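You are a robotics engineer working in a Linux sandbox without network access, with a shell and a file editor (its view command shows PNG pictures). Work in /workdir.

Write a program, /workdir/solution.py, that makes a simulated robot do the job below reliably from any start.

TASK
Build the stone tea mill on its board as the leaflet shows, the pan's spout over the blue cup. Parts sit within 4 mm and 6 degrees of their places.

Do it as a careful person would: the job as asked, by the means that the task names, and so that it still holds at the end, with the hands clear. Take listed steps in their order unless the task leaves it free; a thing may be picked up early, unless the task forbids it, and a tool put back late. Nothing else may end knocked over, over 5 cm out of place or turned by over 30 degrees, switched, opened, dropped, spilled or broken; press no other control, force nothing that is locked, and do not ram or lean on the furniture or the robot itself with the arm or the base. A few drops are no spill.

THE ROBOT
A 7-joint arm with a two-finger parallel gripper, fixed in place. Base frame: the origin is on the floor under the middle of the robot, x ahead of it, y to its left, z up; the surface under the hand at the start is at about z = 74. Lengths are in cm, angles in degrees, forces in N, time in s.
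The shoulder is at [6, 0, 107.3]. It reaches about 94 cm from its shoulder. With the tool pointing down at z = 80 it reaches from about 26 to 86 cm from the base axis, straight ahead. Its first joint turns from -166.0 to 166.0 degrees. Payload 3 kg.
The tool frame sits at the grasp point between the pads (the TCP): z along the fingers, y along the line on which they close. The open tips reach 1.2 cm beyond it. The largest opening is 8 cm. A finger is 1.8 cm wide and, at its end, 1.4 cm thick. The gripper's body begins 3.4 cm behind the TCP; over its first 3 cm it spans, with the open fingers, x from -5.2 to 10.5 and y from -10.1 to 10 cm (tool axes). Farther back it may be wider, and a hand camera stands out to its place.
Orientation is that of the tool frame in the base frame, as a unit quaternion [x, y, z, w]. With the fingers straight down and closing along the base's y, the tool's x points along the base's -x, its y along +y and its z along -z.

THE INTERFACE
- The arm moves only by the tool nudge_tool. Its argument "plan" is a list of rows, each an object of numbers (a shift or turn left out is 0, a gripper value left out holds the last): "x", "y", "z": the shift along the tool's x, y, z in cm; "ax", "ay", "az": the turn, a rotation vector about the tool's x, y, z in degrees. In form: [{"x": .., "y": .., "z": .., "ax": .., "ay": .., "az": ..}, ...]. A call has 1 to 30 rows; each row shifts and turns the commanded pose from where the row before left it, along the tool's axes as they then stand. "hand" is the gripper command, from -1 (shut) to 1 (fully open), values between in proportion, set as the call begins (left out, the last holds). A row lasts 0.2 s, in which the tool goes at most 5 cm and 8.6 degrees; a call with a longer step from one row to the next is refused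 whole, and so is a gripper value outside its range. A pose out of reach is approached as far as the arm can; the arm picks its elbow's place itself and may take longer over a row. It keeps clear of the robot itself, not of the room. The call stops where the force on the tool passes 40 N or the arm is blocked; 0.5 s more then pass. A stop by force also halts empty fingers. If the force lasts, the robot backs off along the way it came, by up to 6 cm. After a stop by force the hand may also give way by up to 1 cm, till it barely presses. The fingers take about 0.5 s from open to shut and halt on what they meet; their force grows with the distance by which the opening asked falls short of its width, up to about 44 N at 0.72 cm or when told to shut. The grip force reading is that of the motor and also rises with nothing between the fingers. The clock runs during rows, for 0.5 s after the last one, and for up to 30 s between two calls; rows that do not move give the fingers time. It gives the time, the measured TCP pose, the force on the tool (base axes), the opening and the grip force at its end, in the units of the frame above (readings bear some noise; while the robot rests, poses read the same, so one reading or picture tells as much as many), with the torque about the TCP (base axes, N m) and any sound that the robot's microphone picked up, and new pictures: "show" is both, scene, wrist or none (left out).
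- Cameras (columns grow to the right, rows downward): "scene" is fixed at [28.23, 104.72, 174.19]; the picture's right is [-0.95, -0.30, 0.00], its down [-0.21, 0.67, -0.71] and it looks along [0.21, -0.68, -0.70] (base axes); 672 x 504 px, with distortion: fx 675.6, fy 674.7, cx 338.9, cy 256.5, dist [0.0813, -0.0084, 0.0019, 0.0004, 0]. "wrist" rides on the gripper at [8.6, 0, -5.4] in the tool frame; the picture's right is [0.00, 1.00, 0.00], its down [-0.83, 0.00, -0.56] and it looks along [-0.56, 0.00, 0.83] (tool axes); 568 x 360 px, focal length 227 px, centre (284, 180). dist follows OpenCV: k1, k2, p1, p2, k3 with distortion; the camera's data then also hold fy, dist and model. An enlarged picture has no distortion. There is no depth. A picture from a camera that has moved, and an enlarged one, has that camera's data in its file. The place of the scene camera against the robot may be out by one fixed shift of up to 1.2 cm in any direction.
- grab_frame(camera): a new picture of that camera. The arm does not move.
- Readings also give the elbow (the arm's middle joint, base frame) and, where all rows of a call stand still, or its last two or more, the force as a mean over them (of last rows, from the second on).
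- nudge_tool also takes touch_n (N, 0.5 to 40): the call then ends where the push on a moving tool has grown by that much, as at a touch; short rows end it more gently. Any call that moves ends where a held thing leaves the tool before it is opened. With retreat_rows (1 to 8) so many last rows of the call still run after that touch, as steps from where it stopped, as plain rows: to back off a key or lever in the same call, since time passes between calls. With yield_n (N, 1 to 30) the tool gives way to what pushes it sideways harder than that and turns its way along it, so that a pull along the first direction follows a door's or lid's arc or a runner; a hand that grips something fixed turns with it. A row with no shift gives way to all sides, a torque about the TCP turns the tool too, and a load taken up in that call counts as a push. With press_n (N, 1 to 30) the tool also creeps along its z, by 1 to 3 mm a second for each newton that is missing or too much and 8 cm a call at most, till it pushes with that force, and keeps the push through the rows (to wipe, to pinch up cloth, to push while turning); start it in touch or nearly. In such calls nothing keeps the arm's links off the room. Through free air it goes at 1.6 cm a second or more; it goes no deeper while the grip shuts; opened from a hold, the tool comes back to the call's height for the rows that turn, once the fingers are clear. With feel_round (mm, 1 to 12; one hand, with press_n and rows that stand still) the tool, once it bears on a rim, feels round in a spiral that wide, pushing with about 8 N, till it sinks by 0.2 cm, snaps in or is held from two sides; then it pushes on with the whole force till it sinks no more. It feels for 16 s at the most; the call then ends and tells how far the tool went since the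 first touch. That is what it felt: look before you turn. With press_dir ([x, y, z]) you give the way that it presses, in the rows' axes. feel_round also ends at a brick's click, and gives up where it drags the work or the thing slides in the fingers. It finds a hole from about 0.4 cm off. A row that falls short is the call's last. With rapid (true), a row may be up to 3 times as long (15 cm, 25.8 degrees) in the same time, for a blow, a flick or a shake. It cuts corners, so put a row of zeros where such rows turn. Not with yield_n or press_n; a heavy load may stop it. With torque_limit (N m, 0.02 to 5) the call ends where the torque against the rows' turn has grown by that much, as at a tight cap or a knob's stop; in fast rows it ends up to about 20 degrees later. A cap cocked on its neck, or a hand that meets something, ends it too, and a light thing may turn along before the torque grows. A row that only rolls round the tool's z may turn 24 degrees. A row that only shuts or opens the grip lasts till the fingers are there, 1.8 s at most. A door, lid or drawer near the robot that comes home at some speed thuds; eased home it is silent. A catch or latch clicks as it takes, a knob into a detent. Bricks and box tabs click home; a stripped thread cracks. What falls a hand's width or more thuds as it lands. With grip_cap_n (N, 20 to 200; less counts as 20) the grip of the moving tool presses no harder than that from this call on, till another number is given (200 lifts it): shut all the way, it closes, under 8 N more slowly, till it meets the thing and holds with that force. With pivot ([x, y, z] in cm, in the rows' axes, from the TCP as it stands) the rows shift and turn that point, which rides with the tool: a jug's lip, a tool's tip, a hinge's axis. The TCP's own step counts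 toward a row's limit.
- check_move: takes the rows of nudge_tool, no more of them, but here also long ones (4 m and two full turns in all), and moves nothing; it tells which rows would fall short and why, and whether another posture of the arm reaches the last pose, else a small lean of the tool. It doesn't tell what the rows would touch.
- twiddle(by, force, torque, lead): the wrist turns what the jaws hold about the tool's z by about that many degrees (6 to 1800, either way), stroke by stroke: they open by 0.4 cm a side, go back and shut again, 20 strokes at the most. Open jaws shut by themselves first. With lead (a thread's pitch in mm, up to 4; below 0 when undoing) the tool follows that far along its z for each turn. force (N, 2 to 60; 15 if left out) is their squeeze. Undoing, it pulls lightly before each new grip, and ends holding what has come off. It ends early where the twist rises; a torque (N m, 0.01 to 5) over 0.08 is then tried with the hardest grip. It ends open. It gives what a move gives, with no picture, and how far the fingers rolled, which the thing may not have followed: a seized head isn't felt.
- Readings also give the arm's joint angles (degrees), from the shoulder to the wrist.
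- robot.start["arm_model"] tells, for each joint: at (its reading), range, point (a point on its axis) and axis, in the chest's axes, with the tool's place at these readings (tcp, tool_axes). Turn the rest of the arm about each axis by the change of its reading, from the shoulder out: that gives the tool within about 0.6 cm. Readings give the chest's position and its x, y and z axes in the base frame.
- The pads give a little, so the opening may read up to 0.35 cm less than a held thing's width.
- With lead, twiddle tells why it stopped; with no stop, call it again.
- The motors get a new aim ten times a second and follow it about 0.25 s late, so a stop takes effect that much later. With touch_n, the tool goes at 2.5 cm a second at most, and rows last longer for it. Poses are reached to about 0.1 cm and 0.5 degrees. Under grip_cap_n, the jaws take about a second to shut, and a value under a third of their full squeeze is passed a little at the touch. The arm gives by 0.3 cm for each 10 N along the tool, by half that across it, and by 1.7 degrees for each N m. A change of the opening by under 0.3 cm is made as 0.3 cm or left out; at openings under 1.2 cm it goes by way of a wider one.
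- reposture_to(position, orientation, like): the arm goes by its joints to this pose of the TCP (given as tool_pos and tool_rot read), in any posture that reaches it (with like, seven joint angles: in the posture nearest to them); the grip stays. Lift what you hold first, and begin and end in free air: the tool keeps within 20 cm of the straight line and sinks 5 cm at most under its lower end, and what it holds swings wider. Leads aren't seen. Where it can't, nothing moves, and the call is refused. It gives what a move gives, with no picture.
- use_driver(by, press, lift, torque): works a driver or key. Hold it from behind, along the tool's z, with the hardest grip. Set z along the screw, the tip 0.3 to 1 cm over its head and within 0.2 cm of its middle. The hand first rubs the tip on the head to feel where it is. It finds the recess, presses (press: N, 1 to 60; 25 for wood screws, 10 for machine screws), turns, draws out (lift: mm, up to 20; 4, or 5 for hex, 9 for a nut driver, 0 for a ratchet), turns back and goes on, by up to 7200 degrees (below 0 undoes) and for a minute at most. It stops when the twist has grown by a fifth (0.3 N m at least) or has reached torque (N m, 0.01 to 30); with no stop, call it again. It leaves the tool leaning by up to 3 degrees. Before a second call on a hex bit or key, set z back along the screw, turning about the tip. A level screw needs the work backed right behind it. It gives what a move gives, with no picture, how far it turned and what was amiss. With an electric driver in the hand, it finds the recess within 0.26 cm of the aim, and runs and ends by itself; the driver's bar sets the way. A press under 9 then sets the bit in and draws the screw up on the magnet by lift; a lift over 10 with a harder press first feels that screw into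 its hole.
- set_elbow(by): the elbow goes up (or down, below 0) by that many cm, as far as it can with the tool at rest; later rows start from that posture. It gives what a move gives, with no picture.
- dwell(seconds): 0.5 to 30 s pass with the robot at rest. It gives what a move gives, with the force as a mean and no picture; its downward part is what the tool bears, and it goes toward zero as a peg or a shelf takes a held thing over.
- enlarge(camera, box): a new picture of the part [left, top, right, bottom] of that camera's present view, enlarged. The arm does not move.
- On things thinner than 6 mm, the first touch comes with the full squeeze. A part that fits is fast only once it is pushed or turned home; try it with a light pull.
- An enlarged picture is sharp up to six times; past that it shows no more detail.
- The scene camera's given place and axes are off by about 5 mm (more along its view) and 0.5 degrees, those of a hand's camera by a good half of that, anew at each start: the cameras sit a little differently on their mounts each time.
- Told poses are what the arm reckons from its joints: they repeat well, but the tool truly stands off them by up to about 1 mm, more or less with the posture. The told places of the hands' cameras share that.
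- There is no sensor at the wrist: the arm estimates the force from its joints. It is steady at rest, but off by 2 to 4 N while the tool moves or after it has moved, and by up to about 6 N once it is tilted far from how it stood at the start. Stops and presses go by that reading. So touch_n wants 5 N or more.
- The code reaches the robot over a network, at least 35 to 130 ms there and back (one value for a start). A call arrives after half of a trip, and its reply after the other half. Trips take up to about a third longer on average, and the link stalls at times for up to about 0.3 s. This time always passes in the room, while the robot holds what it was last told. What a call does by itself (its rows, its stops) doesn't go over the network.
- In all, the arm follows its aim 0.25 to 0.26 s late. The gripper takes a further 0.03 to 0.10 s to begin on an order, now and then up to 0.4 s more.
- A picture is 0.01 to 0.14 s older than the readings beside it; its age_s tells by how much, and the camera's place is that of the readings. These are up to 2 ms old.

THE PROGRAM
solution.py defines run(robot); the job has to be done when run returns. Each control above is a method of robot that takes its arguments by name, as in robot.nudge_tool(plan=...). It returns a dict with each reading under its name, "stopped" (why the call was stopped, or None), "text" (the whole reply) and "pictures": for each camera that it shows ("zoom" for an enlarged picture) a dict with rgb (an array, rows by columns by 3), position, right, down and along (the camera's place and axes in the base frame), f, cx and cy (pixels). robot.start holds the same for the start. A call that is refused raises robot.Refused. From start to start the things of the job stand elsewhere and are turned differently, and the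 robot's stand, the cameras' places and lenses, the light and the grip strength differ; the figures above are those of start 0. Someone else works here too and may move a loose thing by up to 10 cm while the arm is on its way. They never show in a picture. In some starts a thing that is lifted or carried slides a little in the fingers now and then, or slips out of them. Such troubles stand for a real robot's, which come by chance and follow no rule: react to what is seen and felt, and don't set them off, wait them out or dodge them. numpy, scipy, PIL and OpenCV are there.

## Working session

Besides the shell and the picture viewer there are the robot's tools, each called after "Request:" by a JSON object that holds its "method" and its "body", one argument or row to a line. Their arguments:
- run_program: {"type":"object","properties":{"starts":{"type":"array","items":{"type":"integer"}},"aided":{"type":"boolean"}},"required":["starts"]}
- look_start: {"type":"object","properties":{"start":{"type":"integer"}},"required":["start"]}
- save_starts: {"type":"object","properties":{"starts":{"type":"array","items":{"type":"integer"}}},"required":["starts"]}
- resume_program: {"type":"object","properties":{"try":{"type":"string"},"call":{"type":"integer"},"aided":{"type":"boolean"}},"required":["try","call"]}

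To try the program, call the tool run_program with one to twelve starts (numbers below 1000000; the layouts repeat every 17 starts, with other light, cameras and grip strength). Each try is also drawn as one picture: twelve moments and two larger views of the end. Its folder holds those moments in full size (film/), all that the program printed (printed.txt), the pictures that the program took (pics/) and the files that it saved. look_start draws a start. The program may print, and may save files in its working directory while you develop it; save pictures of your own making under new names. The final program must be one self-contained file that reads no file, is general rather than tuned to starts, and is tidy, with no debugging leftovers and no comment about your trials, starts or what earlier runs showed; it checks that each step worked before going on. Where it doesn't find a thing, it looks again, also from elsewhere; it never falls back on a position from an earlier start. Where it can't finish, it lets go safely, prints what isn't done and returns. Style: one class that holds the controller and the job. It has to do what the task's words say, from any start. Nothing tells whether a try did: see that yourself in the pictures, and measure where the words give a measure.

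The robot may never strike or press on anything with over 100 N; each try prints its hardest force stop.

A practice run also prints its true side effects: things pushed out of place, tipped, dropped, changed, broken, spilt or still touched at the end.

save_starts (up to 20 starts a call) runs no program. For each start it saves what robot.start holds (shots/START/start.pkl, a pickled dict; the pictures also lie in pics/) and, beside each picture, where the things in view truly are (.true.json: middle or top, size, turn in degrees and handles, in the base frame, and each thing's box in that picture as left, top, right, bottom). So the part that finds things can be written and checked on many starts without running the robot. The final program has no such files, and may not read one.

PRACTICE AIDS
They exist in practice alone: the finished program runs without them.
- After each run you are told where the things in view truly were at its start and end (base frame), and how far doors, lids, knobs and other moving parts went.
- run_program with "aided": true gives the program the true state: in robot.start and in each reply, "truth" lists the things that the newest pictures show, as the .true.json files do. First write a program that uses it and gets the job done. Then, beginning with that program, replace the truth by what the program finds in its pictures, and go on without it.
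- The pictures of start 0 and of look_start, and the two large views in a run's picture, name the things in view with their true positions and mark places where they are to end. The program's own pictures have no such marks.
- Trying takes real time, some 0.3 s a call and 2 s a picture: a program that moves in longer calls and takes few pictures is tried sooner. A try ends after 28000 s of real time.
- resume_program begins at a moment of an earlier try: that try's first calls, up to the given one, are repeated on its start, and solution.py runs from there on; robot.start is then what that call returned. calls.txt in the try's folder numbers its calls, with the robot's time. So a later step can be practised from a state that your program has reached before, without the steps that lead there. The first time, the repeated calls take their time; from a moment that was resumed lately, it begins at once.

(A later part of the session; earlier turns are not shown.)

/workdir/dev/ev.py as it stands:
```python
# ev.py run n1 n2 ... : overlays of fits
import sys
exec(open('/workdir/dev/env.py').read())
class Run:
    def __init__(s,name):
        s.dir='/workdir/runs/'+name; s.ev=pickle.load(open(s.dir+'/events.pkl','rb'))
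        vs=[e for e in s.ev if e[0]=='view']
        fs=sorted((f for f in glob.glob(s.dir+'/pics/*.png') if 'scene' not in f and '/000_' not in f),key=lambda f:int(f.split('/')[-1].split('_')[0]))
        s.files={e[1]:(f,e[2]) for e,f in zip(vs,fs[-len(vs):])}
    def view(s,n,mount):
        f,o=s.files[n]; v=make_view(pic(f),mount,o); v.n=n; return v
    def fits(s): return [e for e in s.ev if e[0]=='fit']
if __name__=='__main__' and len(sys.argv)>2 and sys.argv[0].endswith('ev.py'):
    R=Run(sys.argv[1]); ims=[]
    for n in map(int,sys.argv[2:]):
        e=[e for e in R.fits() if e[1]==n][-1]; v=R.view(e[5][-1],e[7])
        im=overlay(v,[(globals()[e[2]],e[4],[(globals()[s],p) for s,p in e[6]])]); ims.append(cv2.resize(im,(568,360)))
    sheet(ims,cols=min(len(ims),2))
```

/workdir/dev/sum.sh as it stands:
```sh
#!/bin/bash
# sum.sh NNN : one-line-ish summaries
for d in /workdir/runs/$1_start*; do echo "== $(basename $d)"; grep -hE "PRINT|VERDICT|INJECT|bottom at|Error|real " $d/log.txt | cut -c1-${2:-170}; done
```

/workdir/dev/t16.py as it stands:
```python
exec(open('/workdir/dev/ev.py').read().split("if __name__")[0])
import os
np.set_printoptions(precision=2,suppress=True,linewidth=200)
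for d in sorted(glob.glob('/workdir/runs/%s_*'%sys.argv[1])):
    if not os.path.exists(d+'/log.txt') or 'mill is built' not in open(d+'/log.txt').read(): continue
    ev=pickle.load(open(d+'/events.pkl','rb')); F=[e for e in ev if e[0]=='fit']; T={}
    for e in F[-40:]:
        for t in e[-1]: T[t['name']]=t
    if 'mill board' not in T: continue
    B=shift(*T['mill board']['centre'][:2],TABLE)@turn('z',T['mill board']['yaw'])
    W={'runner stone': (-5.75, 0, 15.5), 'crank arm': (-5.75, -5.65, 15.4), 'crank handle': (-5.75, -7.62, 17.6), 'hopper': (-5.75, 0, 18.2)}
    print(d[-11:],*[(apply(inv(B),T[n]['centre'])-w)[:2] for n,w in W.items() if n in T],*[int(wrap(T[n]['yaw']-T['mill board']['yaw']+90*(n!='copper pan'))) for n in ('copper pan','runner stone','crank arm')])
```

```bash
cd /workdir && python dev/t16.py 031; dev/sum.sh 031; grep askew runs/031*/log.txt; wc -l src/*.py
```

```text
031_start41 [-0.05  0.28] [-0.05  0.28] [0.02 0.2 ] [-0.05  0.28] -1 0 0
031_start42 [-0.12  0.07] [-0.12 -0.08] [-0.12 -0.09] [-0.19 -0.  ] 1 0 0
031_start43 [-0.15  0.  ] [-0.05 -0.25] [-0.05 -0.38] [-0.15  0.1 ] 0 1 0
031_start44 [0.16 0.21] [0.16 0.21] [0.02 0.2 ] [0.23 0.28] 1 0 -1
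031_start45 [0.02 0.21] [0.02 0.06] [0.02 0.05] [0.02 0.21] 0 0 0
031_start46 [0.09 0.14] [0.02 0.06] [-0.05 -0.02] [0.02 0.07] 1 0 -2
031_start47 [0.02 0.21] [-0.19  0.13] [-0.19  0.12] [0.09 0.14] -1 -1 -2
031_start48 [-0.05  0.14] [-0.12  0.06] [-0.05 -0.02] [-0.12  0.21] 1 0 0
== 031_start41
442  PRINT The tea mill is built.
444  VERDICT 13 max 0.30 ['runner 0.29 y0 t0', 'arm 0.3 y0 t2', 'handle 0.28 y0 t2', 'hopper 0.29 y0 t0']
444  real 820 s mount [ 0.09  0.07  0.76  0.04 -0.25  0.28]
== 031_start42
413  PRINT The tea mill is built.
415  VERDICT 13 max 0.25 []
415  real 773 s mount [ 0.14 -0.03  0.25  0.07 -0.06 -0.13]
== 031_start43
115  PRINT leg 2: it slipped out of the fingers
533  PRINT The tea mill is built.
535  VERDICT 13 max 0.43 ['arm 0.27 y0 t3', 'handle 0.43 y0 t3', 'leg 0.05 y0 t180']
535  real 895 s mount [ 0.06 -0.02  0.33 -0.28 -0.23  0.  ]
== 031_start44
407  PRINT The tea mill is built.
409  VERDICT 13 max 0.37 ['runner 0.27 y0 t0', 'arm 0.28 y-1 t2', 'handle 0.28 y0 t2', 'hopper 0.37 y0 t0']
409  real 736 s mount [ 0.14 -0.26 -0.72 -0.03 -0.06  0.13]
== 031_start45
432  PRINT The tea mill is built.
434  VERDICT 13 max 0.21 ['arm 0.12 y0 t3', 'handle 0.21 y0 t3']
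434  real 782 s mount [ 0.24  0.03  0.17  0.02 -0.29 -0.22]
== 031_start46
287  PRINT runner stone: it slipped out of the fingers
487  PRINT The tea mill is built.
489  VERDICT 13 max 0.21 []
489  real 854 s mount [ 0.24  0.2   0.1  -0.22 -0.24 -0.02]
== 031_start47
405  PRINT The tea mill is built.
407  VERDICT 13 max 0.30 ['handle 0.3 y0 t2']
407  real 763 s mount [ 0.03 -0.15 -0.27  0.13  0.3  -0.33]
== 031_start48
 92  PRINT leg 1: it slipped out of the fingers
253  PRINT cup: it slipped out of the fingers
534  PRINT The tea mill is built.
536  VERDICT 13 max 0.24 []
536  real 867 s mount [ 0.32  0.02 -0.46 -0.07  0.14  0.06]
runs/031_start41/log.txt:312   askew 0.7
runs/031_start41/log.txt:406   askew -1.8
runs/031_start41/log.txt:418   askew -1.8
runs/031_start41/log.txt:442   askew -0.1
runs/031_start42/log.txt:320   askew -1.2
runs/031_start42/log.txt:413   askew -1.3
runs/031_start43/log.txt:440   askew 0.5
runs/031_start43/log.txt:533   askew -0.6
runs/031_start44/log.txt:313   askew 0.8
runs/031_start44/log.txt:407   askew 0.3
runs/031_start45/log.txt:338   askew -0.9
runs/031_start45/log.txt:432   askew -0.2
runs/031_start46/log.txt:394   askew 1.1
runs/031_start46/log.txt:487   askew -1.1
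runs/031_start47/log.txt:311   askew 0.9
runs/031_start47/log.txt:405   askew -0.7
runs/031_start48/log.txt:437   askew 3.1
runs/031_start48/log.txt:534   askew -0.7
  210 src/a_geom.py
   39 src/b_hand.py
  176 src/c_things.py
  137 src/d_vision.py
  184 src/e_search.py
  160 src/f_room.py
  779 src/g_robot.py
 1685 total
```

```bash
cd /workdir && cat src/g_robot.py
```

```text
# ---------------------------------------------------------------- the job

class TeaMillBuilder:
    """Controller and job.  A step that goes wrong raises RuntimeError and is tried anew."""

    def __init__(self, robot):
        self.robot = robot
        self.mount = MOUNT              # the camera's place on the tool
        self.bias = np.zeros(3)         # of the told tool place against the camera's
        self.colour = None              # of the table
        self.area = None                # the outline of the stretch of table that is in use
        self.poses = {}                 # of every thing that is known, by name
        self.lost = {}                  # the point where each missing thing was last
        self.mounted = []               # the parts that sit on the mill
        self.focus = None               # the point where the hand last worked
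        self.held = None                # the part in the fingers,
        self.hold = None                # how it was taken
        self.grip = None                # and its pose in the tool's frame
        self.doubt = 0                  # how much choices vary, so that a failed one isn't repeated
        self.cramped = Counter()        # how often the hand has found no room at each part
        self.wound = False              # whether the elbow has swung far out of its plane
        self.random = np.random.default_rng(0)
        self.read(robot.start)

    # ------------------------------------------------------------ what is known

    def thing(self, name):
        return SHAPES[name], self.poses[name]

    def others(self, *names):
        return [self.thing(name) for name in self.poses if name not in names]

    def loose(self):
        return [name for name in PARTS if name in self.poses and name not in self.mounted]

    def middle(self, name):
        return apply(self.poses[name], SHAPES[name].middle)

    def home_of(self, name):
        return self.poses[PARTS[name].on] @ PARTS[name].home

    def inland(self, point):
        """How far a point is inside of the stretch of table that is in use."""
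        return cv2.pointPolygonTest(self.area, (float(point[0]), float(point[1])), True)

    def update(self, name, pose):
        """Note a thing's pose; what is mounted goes along with the board."""
        if name == 'board':
            for part in self.mounted:
                self.poses[part] = pose @ inv(self.poses[name]) @ self.poses[part]
        if SHAPES[name].flips and lean_of(pose) > 130:
            pose = pose @ SHAPES[name].flips[0]
        if lean_of(pose) < 2.5 and abs(pose[2, 3] - TABLE) < 0.25:
            pose = shift(*pose[:2, 3], TABLE) @ turn('z', yaw_of(pose))
        self.poses[name] = pose
        self.lost.pop(name, None)

    def lose(self, name):
        self.lost[name] = self.middle(name)
        del self.poses[name]
        self.mounted = [part for part in self.mounted if part != name]
        if name == self.held:
            self.held = None

    def accept(self, name, leeway=1):
        """Count a part as mounted if it sits at home on all that it needs; tell whether it does."""
        part = PARTS[name]
        if name not in self.poses or set(part.needs) - {'board', *self.mounted}:
            return False
        cranked = name in ('runner stone', 'crank arm') and self.crank_in_runner()
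        pose, home = self.poses[name], self.home_of(name)
        if not sits(part, pose, home, leeway, turned=not cranked):
            return False
        if part.shape is not CRANK and part.shape is not HANDLE:    # those two may sag
            yaw = yaw_of(pose if part.faces == 1 else self.poses['board'])
            self.poses[name] = shift(*pose[:2, 3], home[2, 3]) @ turn('z', yaw)
        self.mounted.append(name)
        return True

    def crank_in_runner(self):
        """Whether the crank sticks in the runner, which then is turned as the crank is."""
        if 'crank arm' not in self.poses:
            return False
        crank, runner = self.poses['crank arm'], self.poses['runner stone']
        runner = runner @ turn('z', yaw_of(inv(runner @ IN_SOCKET) @ crank))
        out, aside, lean, _ = misfit(PARTS['crank arm'], crank, runner @ IN_SOCKET)
        if not (-1 < out < SOCKET_DEPTH - 0.5 and aside < 1.2 and lean < 12):
            return False
        self.poses['runner stone'] = runner
        return True

    def askew(self):
        """How far the crank's head is swung round the mill's axis from the board's front."""
        head = inv(self.poses['board'] @ shift(*MILL_AT)) @ self.poses['crank arm']
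        return wrap(heading(head[:2, 3]) + 90)

    # ------------------------------------------------------------ moving

    def read(self, reply):
        rot = Rotation.from_quat(reply['tool_rot']).as_matrix()
        self.tool, self.opening = frame(rot, reply['tool_pos'] + self.bias), reply['grip_width']
        self.wound = abs(wrap(reply['joint angles'][0] - to_polar(self.tool)[0])) > 50
        if self.held:
            self.poses[self.held] = self.tool @ self.grip
            self.focus = self.middle(self.held)
            if 'left the tool' in str(reply['stopped']) or self.opening < 0.12:
                self.lose(self.held)
                raise RuntimeError('it slipped out of the fingers')
        return reply['stopped']

    def load(self):
        """Points of the fingers and of what they hold, in the tool's frame."""
        pts = hull(fingers(self.opening), 0.5)
        if self.held:
            pts = np.vstack([pts, apply(self.grip, skin_of(SHAPES[self.held])[::11])])
        return pts

    def follow(self, poses, **options):
        """Lead the tool through some poses; tell why it stopped, if it did."""
        rows = rows_along([self.tool] + poses)
        for first in range(0, len(rows), 30):
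            stopped = self.read(self.robot.nudge_tool(plan=rows[first:first + 30], **options))
            if stopped:
                return stopped
        return None

    def slide(self, goal, touch, step=0.5):
        """Go straight to a pose; tell whether a touch ended the move."""
        twist = to_twist(inv(self.tool) @ goal)
        count = int(max(np.linalg.norm(twist[:3]) / step, np.linalg.norm(twist[3:]) / 4)) + 1
        poses = [self.tool @ from_twist(twist * (i + 1) / count) for i in range(count)]
        return bool(self.follow(poses, touch_n=touch))

    def glide(self, goal):
        """Go gently to a pose close by."""
        if self.follow(paced([to_polar(self.tool), to_polar(goal)], 1)):
            raise RuntimeError('the hand was stopped')

    def set_fingers(self, opening, squeeze=200):
        self.follow([self.tool], hand=opening / 4 - 1, grip_cap_n=squeeze)

    def route(self, goal):
        """Poses that lead to a goal, over or round everything.

        The empty hand goes high.  A part is carried slowly and low, over bare table
        and well inside of its edges.
        """
        start, end = to_polar(self.tool), to_polar(goal)
        far, load = np.linalg.norm((goal - self.tool)[:2, 3]) > 15, self.load()
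        relief = np.maximum(make_relief(self.others(self.held)),
                            TABLE + (11 if far and not self.held else 2))

        def cost(place):
            pose = from_polar(place)
            rise = shortfall(relief, pose, load)[3]
            if self.held:
                toll = 0.3 * (place[2] + rise - TABLE) + 1.5 * max(6 - self.inland(pose[:2, 3]), 0)
            else:
                rise = max(rise, 0)
                toll = 0.1 * rise
            return 1 + toll + 50 * (not within_reach(shift(z=rise) @ pose))

        path = lane(start, end, cost) if far else np.linspace(start, end, 25)
        poses = [from_polar(place) for place in path]
        least = path[:, 2] + [shortfall(relief, pose, load)[3] for pose in poses]
        least[[0, -1]] = np.maximum(least, path[:, 2])[[0, -1]]
        if not self.held:
            least = np.minimum(np.maximum.accumulate(least),
                               np.maximum.accumulate(least[::-1])[::-1])
        way = np.cumsum([0] + [np.linalg.norm((b - a)[:2, 3]) + apart(a, b)[1] / 10
                               for a, b in zip(poses, poses[1:])])
        path[:, 2] = (least - np.abs(way - way[:, None])).max(1)
        step = 2 if self.held else 4
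        return paced([start, path[0]], step) + paced(path, step) + paced([path[-1], end], 2)

    def can_follow(self, *stretches):
        """Whether the arm can follow some lists of poses, one after the other."""
        some = [pose for poses in stretches
                for pose in poses[::-(len(poses) * len(stretches) // 29 + 1)][::-1]]
        with suppress(self.robot.Refused):
            return not some or 'would fall short' not in self.robot.check_move(
                plan=rows_along([self.tool] + some[-30:]))
        return False

    def travel(self, goals, **options):
        """Go to the first of some poses that the arm can reach; give its index."""
        for index, goal in enumerate(goals[:16]):
            poses = self.route(goal)
            if self.can_follow(poses):
                stopped = self.follow(poses, **options)
                if stopped or apart(self.tool, goal)[0] > 1:
                    raise RuntimeError(f'the arm did not arrive ({stopped})')
                return index
        if self.wound and not self.held and goals and self.withdraw():
            return self.travel(goals, **options)
        raise RuntimeError('out of reach')

    def withdraw(self):
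        """Bring the hand up and in, and unwind the arm; tell whether it now is at ease."""
        bearing, _, height, *_ = to_polar(self.tool)
        ease = from_polar([bearing, 46, max(height, TABLE + 33), 0, 0, 0])
        poses = self.route(ease)
        if self.can_follow(poses):
            self.follow(poses)
        else:
            self.slide(frame(self.tool[:3, :3], ease[:3, 3]), 15)
        if self.wound and self.tool[2, 3] > TABLE + 22:
            with suppress(self.robot.Refused):
                self.read(self.robot.reposture_to(
                    position=ease[:3, 3].tolist(), like=[bearing, *EASY_JOINTS],
                    orientation=Rotation.from_matrix(ease[:3, :3]).as_quat().tolist()))
        return not self.wound

    # ------------------------------------------------------------ looking

    def snap(self, box=None):
        """A view of the wrist camera, or of a part of its picture."""
        if box is None:
            picture = self.robot.grab_frame(camera='wrist')['pictures']['wrist']
        else:
            picture = self.robot.enlarge(camera='wrist', box=box)['pictures']['zoom']
        view = make_view(picture, self.mount, self.opening)
        self.bias += 0.3 * (view.tool - self.tool)[:3, 3]
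        self.tool = view.tool
        return view

    def zoom(self, pts, border):
        """A view that is enlarged round some points."""
        pixels, depth = project(view_from(self.tool, self.mount, self.opening), pts)
        border = border * WRIST_F / np.median(depth)
        lo, hi = (pixels.min(0) - border).clip(0), np.minimum(pixels.max(0) + border, WRIST_SIZE)
        size = WRIST_SIZE * max(0.2, *(hi - lo) / WRIST_SIZE)
        if size[0] > 0.8 * WRIST_SIZE[0]:
            return self.snap()
        corner = np.clip((lo + hi - size) / 2, 0, WRIST_SIZE - size)
        return self.snap(np.r_[corner, corner + size].astype(int).tolist())

    def look(self, name):
        return self.zoom(apply(self.poses[name], skin_of(SHAPES[name])[::11]), 1.2)

    def view_point(self, point, swing, distance, slant):
        """Swing the camera round a point, from the robot's side; tell whether it got there."""
        relief, load, poses = make_relief(self.others(self.held)), self.load(), []
        bearing = heading(SHOULDER - point) + swing
        place = apply(shift(*point) @ turn('z', bearing) @ turn('y', slant), (0, 0, distance))
        for pitch, yaw in product((0, -15, -30, 15), (0, 25, -25, 50, -50)):
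            tool = (shift(*place) @ turn('z', bearing + 180 + yaw) @ turn('y', pitch) @ DOWN
                    @ shift(*-self.mount[:3, 3]))
            tool = shift(z=max(0, shortfall(relief, tool, load)[-1])) @ tool
            poses += [tool] * bool(within_reach(tool))
        with suppress(RuntimeError):
            return self.travel(poses) >= 0
        return False

    def circle(self, point, swings, distance, radius):
        """Views of what is within a radius of a point, from several sides."""
        return [view for swing in swings if self.view_point(point, swing, distance, 33)
                for view in (self.snap(), self.zoom(point[None], radius))]

    def refine(self, name, views, slack=None):
        """Fit a thing to some views; tell whether it is seen there, or None if it can't be."""
        shape, pose = self.thing(name)
        if slack is None:
            slack = LEVEL if lean_of(pose) < 0.1 else FREE / 2
        close, wide = (fit(shape, pose, views, slack, self.others(name), reach=reach)
                       for reach in (0.2, 0.6))
        found = wide if wide.quality > close.quality + 0.02 else close
        if found.count < 40:
            return None
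        if found.quality > SEEN:
            self.update(name, found.pose)
        return found.quality > SEEN or close.quality > 0.7 * SEEN and name in self.mounted

    def measure(self, name, slack=None):
        """Refine a thing's pose from where the camera is; tell how far it was off."""
        before = self.middle(name)
        if self.refine(name, [self.look(name)], slack) is False:
            raise RuntimeError(f'the {name} is not where it was')
        return np.linalg.norm(self.middle(name) - before)

    def measure_grip(self):
        """Measure how the held part sits in the fingers, where it may have slid or swung."""
        view, best = self.look(self.held), Record(quality=SEEN - 0.03, pose=None)
        for swing, slip in product((0, -15, 15, -30, 30, -50, 50, -75, 75), (0, 0.8, 1.6, 2.4)):
            guess = shift(z=-slip) @ view.tool @ turn('y', swing) @ self.grip
            found = fit(SHAPES[self.held], guess, [view], np.array([0.5, 0.1, 0.5, 3, 6, 3]),
                        self.others(self.held), view.tool, reach=0.4)
            if found.count >= 30 and found.quality > best.quality + 0.03:
                best = found
            if best.quality > 0.55 - abs(swing) / 300:
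                break
        if best.pose is None:
            raise RuntimeError('it is not in the fingers as it was')
        self.grip, self.poses[self.held] = inv(view.tool) @ best.pose, best.pose

    def find_upright(self, name, views, centre, reach):
        """Search some views for a thing that stands on the table; tell whether it was found."""
        shape = SHAPES[name]
        guesses = upright_guesses(shape, views, self.colour, centre, reach)
        slack = LEVEL * (1, 1, 10 if shape.round else 1, 1, 1, 1)
        for found in search(shape, guesses, views, self.colour, slack, self.others(name))[:1]:
< truncated lines 302-472 >
... clear_of(part.shape, pose, pick.tool)
            if shortfall(relief, pick.hover, pick.hold.load)[0] > 0:
                continue
            ends = [] if aside else self.homes(name, pick.hold, pick.grip, relief)[:1]
            for rest in rests_of(part, pick.hold, pick.grip):
                tool = rest.pose @ pick.grip
                tool = shift(55) @ turn('z', -yaw_of(tool @ DOWN)) @ tool
                end = rate(bare, tool, pick.hold.load, 0.7)
                ends.append(Record(cost=rest.cost + end.cost, tool=None))
            plans += [Record(**{**vars(pick), 'cost': pick.cost + end.cost, 'end': end.tool})
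                      for end in cheapest(ends)[:2]]
        return cheapest(plans)

    def first_feasible(self, plans):
        """The first of some plans that the arm can follow, or None."""
        for plan in plans[:40]:
            onward = [] if plan.end is None else paced(np.linspace(
                to_polar(plan.tool), to_polar(plan.end), 9), 4.5)
            approach = self.route(shift(z=1.5) @ plan.hover)
            if self.can_follow(approach, [plan.hover, plan.tool], onward):
                return plan
        return None

    def free_spots(self):
        """Poses of the tool that put the held part down in the open, the best first."""
        part, relief = PARTS[self.held], make_relief(self.others(self.held))
        room, radius, places, spots = room_in(relief, FLOOR), span_of(part.shape), [], []
        for place in lattice(self.area.min((0, 1)), self.area.max((0, 1)), 3):
            free = min(room[cells(place[None])][0] - radius, self.inland(place) - 1)
            cost = (0.08 * np.linalg.norm(place - self.tool[:2, 3]) - min(free, 9)
                    + (np.linalg.norm(place - SHOULDER[:2]) / 12 - 4.4) ** 2)
            places += [Record(cost=cost, at=place)] * int(free > 1)
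        grip, first = inv(self.grip), part.holds[0]
        for place, rest in product(cheapest(places)[:10], rests_of(part, self.hold, grip)):
            for yaw in range(0, 360, 30):
                pose = shift(*place.at) @ turn('z', yaw) @ rest.pose
                spot = rate(relief, pose @ grip, self.hold.load, 0.8)
                spot.cost += place.cost + rest.cost + (1 + self.doubt) * self.random.random()
                if part.shape is CRANK:     # it is to be taken by its head next
                    anew = rate(relief, pose @ shift(*first.at) @ DOWN, first.load)
                    spot.cost += min(anew.cost, 20)
                spots.append(spot)
        return [spot.tool for spot in cheapest(spots)]

    def strokes(self, name):
        """Strokes by which the shut fingers rake a part towards the open, the best first."""
        pts, middle = apply(self.poses[name], skin_of(SHAPES[name])), self.middle(name)
        relief, whole = make_relief(self.others(name)), make_relief(self.others())
        room, heights = room_in(relief, pts[:, 2].min() + 0.7), height_map([self.thing(name)])
        load, strokes = hull(fingers(0), 0.25), []
        for bearing, rake in product(range(0, 360, 20), RAKES):
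            way = 5 * turn('z', bearing)[:3, 0]
            free = min(room[cells(pts + way)].min(), self.inland(middle + way) + 3, 4)
            for point in self.random.choice(pts - 0.08 * way, 120 * (free > 0)):
                start = shift(*point) @ turn('z', bearing) @ rake
                rise = shortfall(whole, start, load)[0]
                ahead = point + np.outer((0.1, 0.2, 0.3), way)
                bite = heights[cells(ahead)].max() - point[2] - rise
                start, end = (shift(z=rise + 0.01) @ pose for pose in (start, shift(*way) @ start))
                cost = (sum(rate(relief, pose, load).cost for pose in (start, end)) / 5 - 3 * free
                        - 15 * min(bite, 0.6) + 0.5 * np.linalg.norm(point - middle))
                strokes += [Record(cost=cost, start=start, way=way)] * int(bite > -0.5)
        return cheapest(strokes)

    def peeks(self, name, tool):
        """Tool poses near a given one from which a thing shows past the held part."""
        relief, load, options = make_relief(self.others(self.held)), self.load(), []
        for offset in product((0, 4, 8, -5), (0, -6, 6, -12, 12), (0, 6)):
            pose = shift(*apply(turn('z', yaw_of(tool @ DOWN)), offset)) @ tool
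            pose = shift(z=max(0, shortfall(relief, pose, load)[3])) @ pose
            if within_reach(pose):
                things = self.others(name, self.held) + [(SHAPES[self.held], pose @ self.grip)]
                view = view_from(pose, self.mount, self.opening)
                count = len(edges_in_sight(view, *self.thing(name), things))
                options.append(Record(cost=-count / (20 + apart(pose, tool)[0]), tool=pose))
        return [option.tool for option in cheapest(options)]

    def in_the_way(self, name):
        """The loose parts that lie on the board or on a part, with that part: the topmost first."""
        loose = self.loose()[::-1]
        maps, pile = {other: height_map([self.thing(other)]) for other in ('board', *loose)}, [name]
        for _ in range(3):
            pile = [upper for upper in loose if upper in pile
                    or any(lies_on(maps[upper], maps[lower]) for lower in ('board', *pile))]
        return sorted(pile, key=lambda lower: any(lies_on(maps[upper], maps[lower])
                                                  for upper in pile if upper != PARTS[lower].on))

    # ------------------------------------------------------------ handling

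    def rake(self, name):
        """Draw a part a little way towards the open; tell whether there was a way to do so."""
        for stroke in self.strokes(name)[:40]:
            over = shift(z=3) @ stroke.start
            if self.can_follow(self.route(over), [stroke.start, shift(*stroke.way) @ stroke.start]):
                self.set_fingers(0)
                self.travel([over])
                self.slide(shift(z=-0.6) @ stroke.start, 5, 0.25)
                self.slide(shift(*stroke.way) @ self.tool, 15)
                self.glide(shift(z=3) @ self.tool)
                self.review(self.middle(name) + stroke.way / 2)
                return True
        return False

    def grasp(self, name, aside):
        """Close the fingers on a part; tell whether there was room for that."""
        self.focus = self.middle(name)
        if self.wound:
            self.withdraw()
        plan = self.first_feasible(self.plan(name, aside))
        if plan is None:
            return False
        self.set_fingers(plan.hold.gap)
        self.travel([shift(z=1.5) @ plan.hover])
        if self.measure(name) > 0.8:
            raise RuntimeError('it has moved')
        goal = self.poses[name] @ plan.grip
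        if (self.slide(clear_of(*self.thing(name), goal), 8) or self.slide(goal, 8)
                or apart(self.tool, goal)[0] > 0.4):
            raise RuntimeError('the fingers did not get round it')
        if self.measure(name) > 0.4:
            raise RuntimeError('it has moved')
        self.set_fingers(0, PARTS[name].squeeze)
        if abs(self.opening - plan.hold.width) > 0.5:
            self.set_fingers(plan.hold.gap)
            raise RuntimeError('the fingers missed it')
        self.held, self.hold, self.grip = name, plan.hold, inv(self.tool) @ self.poses[name]
        return True

    def lift(self):
        """Draw the held part off the table, or out of what it sticks in."""
        part, pose = PARTS[self.held], self.poses[self.held]
        way = way_out(pose)
        if (part.shape is CRANK and part.on in self.poses
                and misfit(part, pose, self.home_of(self.held))[:2].max() < part.entry):
            way = -pose[:3, :3] @ part.way
        self.glide(shift(*3 * way) @ self.tool)
        self.measure_grip()

    def let_go(self):
        """Open the fingers, draw them off the part and see how it stands."""
        name, self.held = self.held, None
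        self.update(name, self.poses[name])
        self.set_fingers(self.hold.gap)
        self.glide(shift(z=1.5) @ clear_of(*self.thing(name), self.tool))
        self.measure(name, FREE / 2)

    def set_down(self, **options):
        """Put the held part down in the open, as upright as may be, or else where it is."""
        if not self.held:
            return
        for _ in range(3):
            try:
                spots = self.free_spots()
                chosen = self.travel([shift(z=2) @ spot for spot in spots], **options)
                pose = spots[chosen] @ self.grip
                with suppress(RuntimeError):
                    self.measure_grip()
                break
            except RuntimeError:
                if not self.held:
                    raise
                pose = resting(*self.thing(self.held))
        self.slide(shift(z=-0.3) @ pose @ inv(self.grip), 6, 0.25)
        self.let_go()

    def insert(self, name, turned):
        """Bring the held part over its seat, measure both, and push it home by touch."""
        part = PARTS[name]

        def tool_at(short, rise=0, aside=(0, 0, 0)):
            """The tool's pose with the part so far short of home, and so far over that."""
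            return (shift(z=rise) @ self.home_of(name) @ shift(*(aside - short * part.way)) @ turned
                    @ inv(self.grip))

        for attempt in range(4):
            self.travel(self.peeks(part.on, tool_at(part.entry + 0.5, 1.5)))
            self.measure_grip()
            self.measure(part.on)
            self.travel([tool_at(part.entry + 0.5, 1.5)])
            self.measure_grip()
            aside = np.cross(part.way, self.random.normal(0, 0.07 * attempt, 3))
            if not self.slide(tool_at(part.entry + 0.3, 0, aside), 6):
                for _ in range(3):
                    self.slide(tool_at(-part.past, 0, aside), 6, 0.25)
                    if misfit(part, self.poses[name] @ inv(turned), self.home_of(name))[0] < 0.25:
                        return
            self.slide(tool_at(part.entry + 0.5, 0, aside), 20)
        raise RuntimeError('it does not go in')

    def square_crank(self):
        """Swing the crank, which is held by its head or its handle, to the board's front."""
        axis, start = shift(*self.poses['runner stone'][:3, 3]), self.tool
        crank, swing = inv(start) @ self.poses['crank arm'], np.clip(-self.askew(), -40, 40)
        angles = np.linspace(0, swing, int(abs(swing) / 2) + 2)[1:]
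        self.follow([axis @ turn('z', angle) @ inv(axis) @ start for angle in angles], touch_n=12)
        self.poses['crank arm'] = self.tool @ crank
        self.crank_in_runner()

    def clear_away(self, name):
        """Put a part in the open; tell whether there was room to take it."""
        if not self.grasp(name, True):
            return False
        self.lift()
        self.set_down()
        return True

    def make_room(self, name):
        """Free a cramped part: move it or a neighbour, rake it, or take the mill down to it."""
        def has_room_without(*others):
            return self.first_feasible(self.plan(name, True, *others))

        self.cramped[name] += 1
        near = sorted((other for other in self.loose() if other != name),
                      key=lambda other: np.linalg.norm(self.middle(other) - self.middle(name)))
        if (self.clear_away(name)
                or any(has_room_without(other) and self.clear_away(other) for other in near[:4])
                or self.cramped[name] % 4 and self.rake(name)):
            return
        if has_room_without(*self.mounted):
            while self.mounted and self.clear_away(self.mounted.pop()):
                if self.clear_away(name):
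                    return
        raise RuntimeError('the hand has no room')

    def work_on(self, name):
        """Mount a part, or do the next thing that leads to that."""
        pile = self.in_the_way(name)
        name, aside = pile[0], pile != [name]
        self.focus = self.middle(name)
        if SHAPES[name] is RUNNER and not aside:
            aside = not self.find_socket()
        if SHAPES[name] is CRANK and self.doubt and not aside and not self.crank_in_runner():
            self.find_socket()
        if not self.grasp(name, aside):
            self.make_room(name)
            return
        self.lift()
        homes = [] if aside else self.homes(name, self.hold, inv(self.grip),
                                            make_relief(self.others(name)))
        if not homes:
            self.set_down()
            return
        self.insert(name, homes[0].turned)
        if SHAPES[name] is CRANK:
            self.square_crank()
        self.let_go()
        if not self.accept(name):
            raise RuntimeError('it does not sit as it should')

    def check(self):
        """Look the whole mill over and turn the crank to the front; tell whether all is well."""
        self.focus = apply(self.poses['board'], (-3, 0, 0))
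        self.review(self.focus)
        if len(self.mounted) < len(PARTS):
            return False
        if abs(self.askew()) < min(1.5 + self.doubt / 4, 3):
            return True
        if not self.grasp('crank handle', False):
            raise RuntimeError('the hand has no room')
        self.square_crank()
        self.let_go()
        return False

    def recover(self):
        """Free the hand, and see how things stand where the trouble was."""
        place = self.focus
        try:
            self.set_down(touch_n=12)
        except RuntimeError:
            self.review(self.focus)
        self.review(place)

    def assemble(self):
        """Mount the parts in their order, till all is checked or one of them defies every try."""
        tries = Counter()
        while True:
            name = next((name for name in PARTS if name not in self.mounted), 'last check')
            self.doubt = 2 * tries[name]
            tries[name] += 1
            if tries[name] > 15:
                raise RuntimeError(f'gave up on the {name}')
            if self.lost:
                self.seek(next(iter(self.lost)))
                continue
            try:
                if name in PARTS:
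                    self.work_on(name)
                elif self.check():
                    return
            except (RuntimeError, self.robot.Refused) as trouble:
                print(f'{name}: {trouble}')
                self.recover()

    def build(self):
        try:
            self.survey()
            self.assemble()
            print('The tea mill is built.')
        except (RuntimeError, self.robot.Refused) as trouble:
            missing = ', '.join(name for name in PARTS if name not in self.mounted)
            print(f'Not done: {trouble}. Not mounted: {missing or "nothing"}.')
        for step in (self.set_down, self.withdraw):
            with suppress(RuntimeError, self.robot.Refused):
                step()


def run(robot):
    TeaMillBuilder(robot).build()
```

```bash
cd /workdir && sed -n 296,476p src/g_robot.py
```

```text
    def find_upright(self, name, views, centre, reach):
        """Search some views for a thing that stands on the table; tell whether it was found."""
        shape = SHAPES[name]
        guesses = upright_guesses(shape, views, self.colour, centre, reach)
        slack = LEVEL * (1, 1, 10 if shape.round else 1, 1, 1, 1)
        for found in search(shape, guesses, views, self.colour, slack, self.others(name))[:1]:
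            if found.merit > 0.17:
                self.update(name, found.pose)
                return True
        return False

    def sightings(self, name, views, centre, reach):
        """Fits of a part that may stand or lie anyhow near a place, the likeliest first."""
        shape, others = SHAPES[name], self.others(name)
        upright = upright_guesses(shape, views, self.colour, centre, reach)
        tumbled = tumbled_guesses(shape, views, self.colour, centre, reach, others, self.random)
        fits = [found for guesses in (upright, tumbled)
                for found in search(shape, guesses, views, self.colour, 2 * FREE, others)[:6]]
        for found in sorted(fits, key=attrgetter('merit'), reverse=True):
            found = fit(shape, found.pose, views, FREE, others, reach=0.3)
            found.middle = apply(found.pose, shape.middle)
            if (found.quality > 0.75 * SEEN and self.inland(found.middle) > -15
                    and not floats(shape, found.pose, others)):
                yield found

    def find_tumbled(self, name, views, centre):
        """Search some views for a lost part, and make sure of it from close by."""
        tried, radius = [], SHAPES[name].radius
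        for hint in self.sightings(name, views, centre, 22):
            if len(tried) < 3 and all(np.linalg.norm(hint.middle - old) > 4 for old in tried):
                tried.append(hint.middle)
                self.poses[name] = hint.pose
                close = self.circle(hint.middle, (110, 0, -70), 17 + radius, 3 + radius)
                del self.poses[name]
                found = next(self.sightings(name, close, hint.middle, 4 + radius), None)
                if found and found.quality > SEEN + 0.05:
                    self.update(name, found.pose)
                    return

    def sweep(self, bearing):
        """Views from high above the table, along some arcs round the shoulder."""
        views = []
        for radius, swings in SWEEP:
            for swing in swings:
                with suppress(RuntimeError):
                    self.travel([from_polar([bearing + swing, radius, TABLE + 32, 0, 0, 0])])
                    views += [self.snap(box) for box in SWEEP_BOXES]
        return views

    def calibrate_on_board(self, views):
        """Add some close views of the board, and work out the camera's true place from all."""
        middle = self.middle('board')
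        self.find_upright('leaflet', views, apply(self.poses['board'], BEHIND_BOARD), 30)
        views += [self.snap() for swing in (-80, 0, 90) if self.view_point(middle, swing, 25, 30)]
        self.mount, self.poses['board'] = calibrate(views, self.poses['board'])
        self.poses.pop('leaflet', None)

    def survey(self):
        """Sweep the table till the board and all the things round it are found."""
        scene = self.robot.start['pictures']['scene']
        eye, along = np.array(scene['position']), np.array(scene['along'])
        centre = eye + along * (TABLE - eye[2]) / along[2]
        views = []
        for swing in (0, 11, -11):
            views += self.sweep(heading(centre - SHOULDER) + swing)
            self.colour = table_colour(views)
            if 'board' not in self.poses:
                if not self.find_upright('board', views, centre, 45 + 2 * abs(swing)):
                    continue
                self.calibrate_on_board(views)
            for name in SEARCH_ORDER:
                at, reach = (BEHIND_BOARD, 30) if name == 'leaflet' else (BOARD.middle, 65)
                if name not in self.poses:
                    self.find_upright(name, views, apply(self.poses['board'], at), reach)
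            if len(self.poses) == len(SHAPES):
                break
        if 'board' not in self.poses:
            raise RuntimeError('the board was not found')
        self.lost = {name: self.middle('board') for name in PARTS if name not in self.poses}
        self.area = cv2.convexHull(np.vstack([apply(pose, skin_of(shape))[:, :2]
                                              for shape, pose in self.others()]).astype(np.float32))

    def review(self, point):
        """Look at a place from all round, and bring what is known about it up to date."""
        top = make_relief(self.others())[cells(point[None])].max()
        point = np.r_[point[:2], (TABLE + top) / 2 + 1]
        views = self.circle(point, (-120, -60, 0, 70, 140), 27, 10.5)
        if not views:
            self.withdraw()
            return
        sound, sought = set(), set()
        for _ in range(2):
            for name in [name for name in self.lost if name not in sought]:
                self.find_tumbled(name, views, point)
                sought.add(name)
            for name in ['board', 'rack', 'leaflet', *reversed(PARTS)]:
                if name in self.poses and name not in sound and (
                        np.linalg.norm(self.middle(name) - point) < 18 + SHAPES[name].radius):
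                    self.revise(name, views, sound)
        before, self.mounted = self.mounted, []
        for name in PARTS:
            self.accept(name, 1.8 if name in before else 1)

    def revise(self, name, views, sound):
        """Fit a thing to the views of a review; add it to the sound ones if it is still there.

        Of a part under one that is sound and in its place, only the turn needs measuring.
        """
        cover = COVERS.get(name)
        if name not in PARTS:
            if self.refine(name, views) is False:
                self.find_upright(name, views, self.middle(name), 15)
        elif (cover in sound and cover in self.mounted and PARTS[cover].on in self.poses
              and sits(PARTS[cover], self.poses[cover], self.home_of(cover), 1.5, turned=False)):
            if SHAPES[name] is PAN:
                self.refine(name, views, LEVEL)
        elif self.refine(name, views, FREE / 2) is False:
            self.lose(name)
            return
        sound.add(name)

    def seek(self, name):
        """Look for a missing part in ever farther places."""
        lo, hi = self.area.min((0, 1)), self.area.max((0, 1))
        places = [np.r_[place, TABLE] for place in lattice(lo, hi, 22)
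                  if self.inland(place) > -12 and np.linalg.norm(place - SHOULDER[:2]) < 78]
        last = self.lost[name]
        for place in [last] + sorted(places, key=lambda place: np.linalg.norm(place - last)):
            self.review(place)
            if name in self.poses:
                return
        raise RuntimeError(f'the {name} was not found')

    def find_socket(self):
        """Go round the runner till its socket shows; tell whether it did."""
        name = 'runner stone'
        for swing in (0, -80, 80, 160, -130, 40, -40, 120):
            if self.view_point(self.middle(name), swing, 20, 45):
                view = self.look(name)
                if self.refine(name, [view]) is False:
                    raise RuntimeError(f'the {name} is not where it was')
                pose = face_socket(self.poses[name], view, self.others(name))
                if pose is not None:
                    self.poses[name] = pose
                    self.refine(name, [view])
                    return True
        return False

    # ------------------------------------------------------------ planning

    def homes(self, name, hold, grip, relief):
        """The ways in which a gripped part can go home, the best first."""
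        home, options = self.home_of(name), []
        for turned in alike(PARTS[name]) if hold.fits else []:
            option = rate(relief, home @ turned @ grip, hold.load)
            option.turned = turned
            options.append(option)
        return cheapest(options)

    def plan(self, name, aside, *without):
        """Grips with room both where a part is and where it goes, the best first.

        A part goes aside if that is asked for, or to be taken anew if no grip lets it go home.
        """
        part, pose = PARTS[name], self.poses[name]
        relief, bare = make_relief(self.others(name, *without)), make_relief([])
        picks, plans = [], []
        for rank, hold in enumerate(part.holds):
            for grip in grips_of(part, hold, pose):
                pick = rate(relief, pose @ grip, hold.load, hold.play)
                pick.cost += rank + self.doubt * self.random.random()
                pick.hold, pick.grip = hold, inv(pose) @ pick.tool
                picks.append(pick)
        for pick in cheapest(picks):
            if len(plans) > 20 and pick.cost > min(plan.cost for plan in plans):
                break
            pick.hover = clear_of(part.shape, pose, pick.tool)
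            if shortfall(relief, pick.hover, pick.hold.load)[0] > 0:
                continue
            ends = [] if aside else self.homes(name, pick.hold, pick.grip, relief)[:1]
            for rest in rests_of(part, pick.hold, pick.grip):
```

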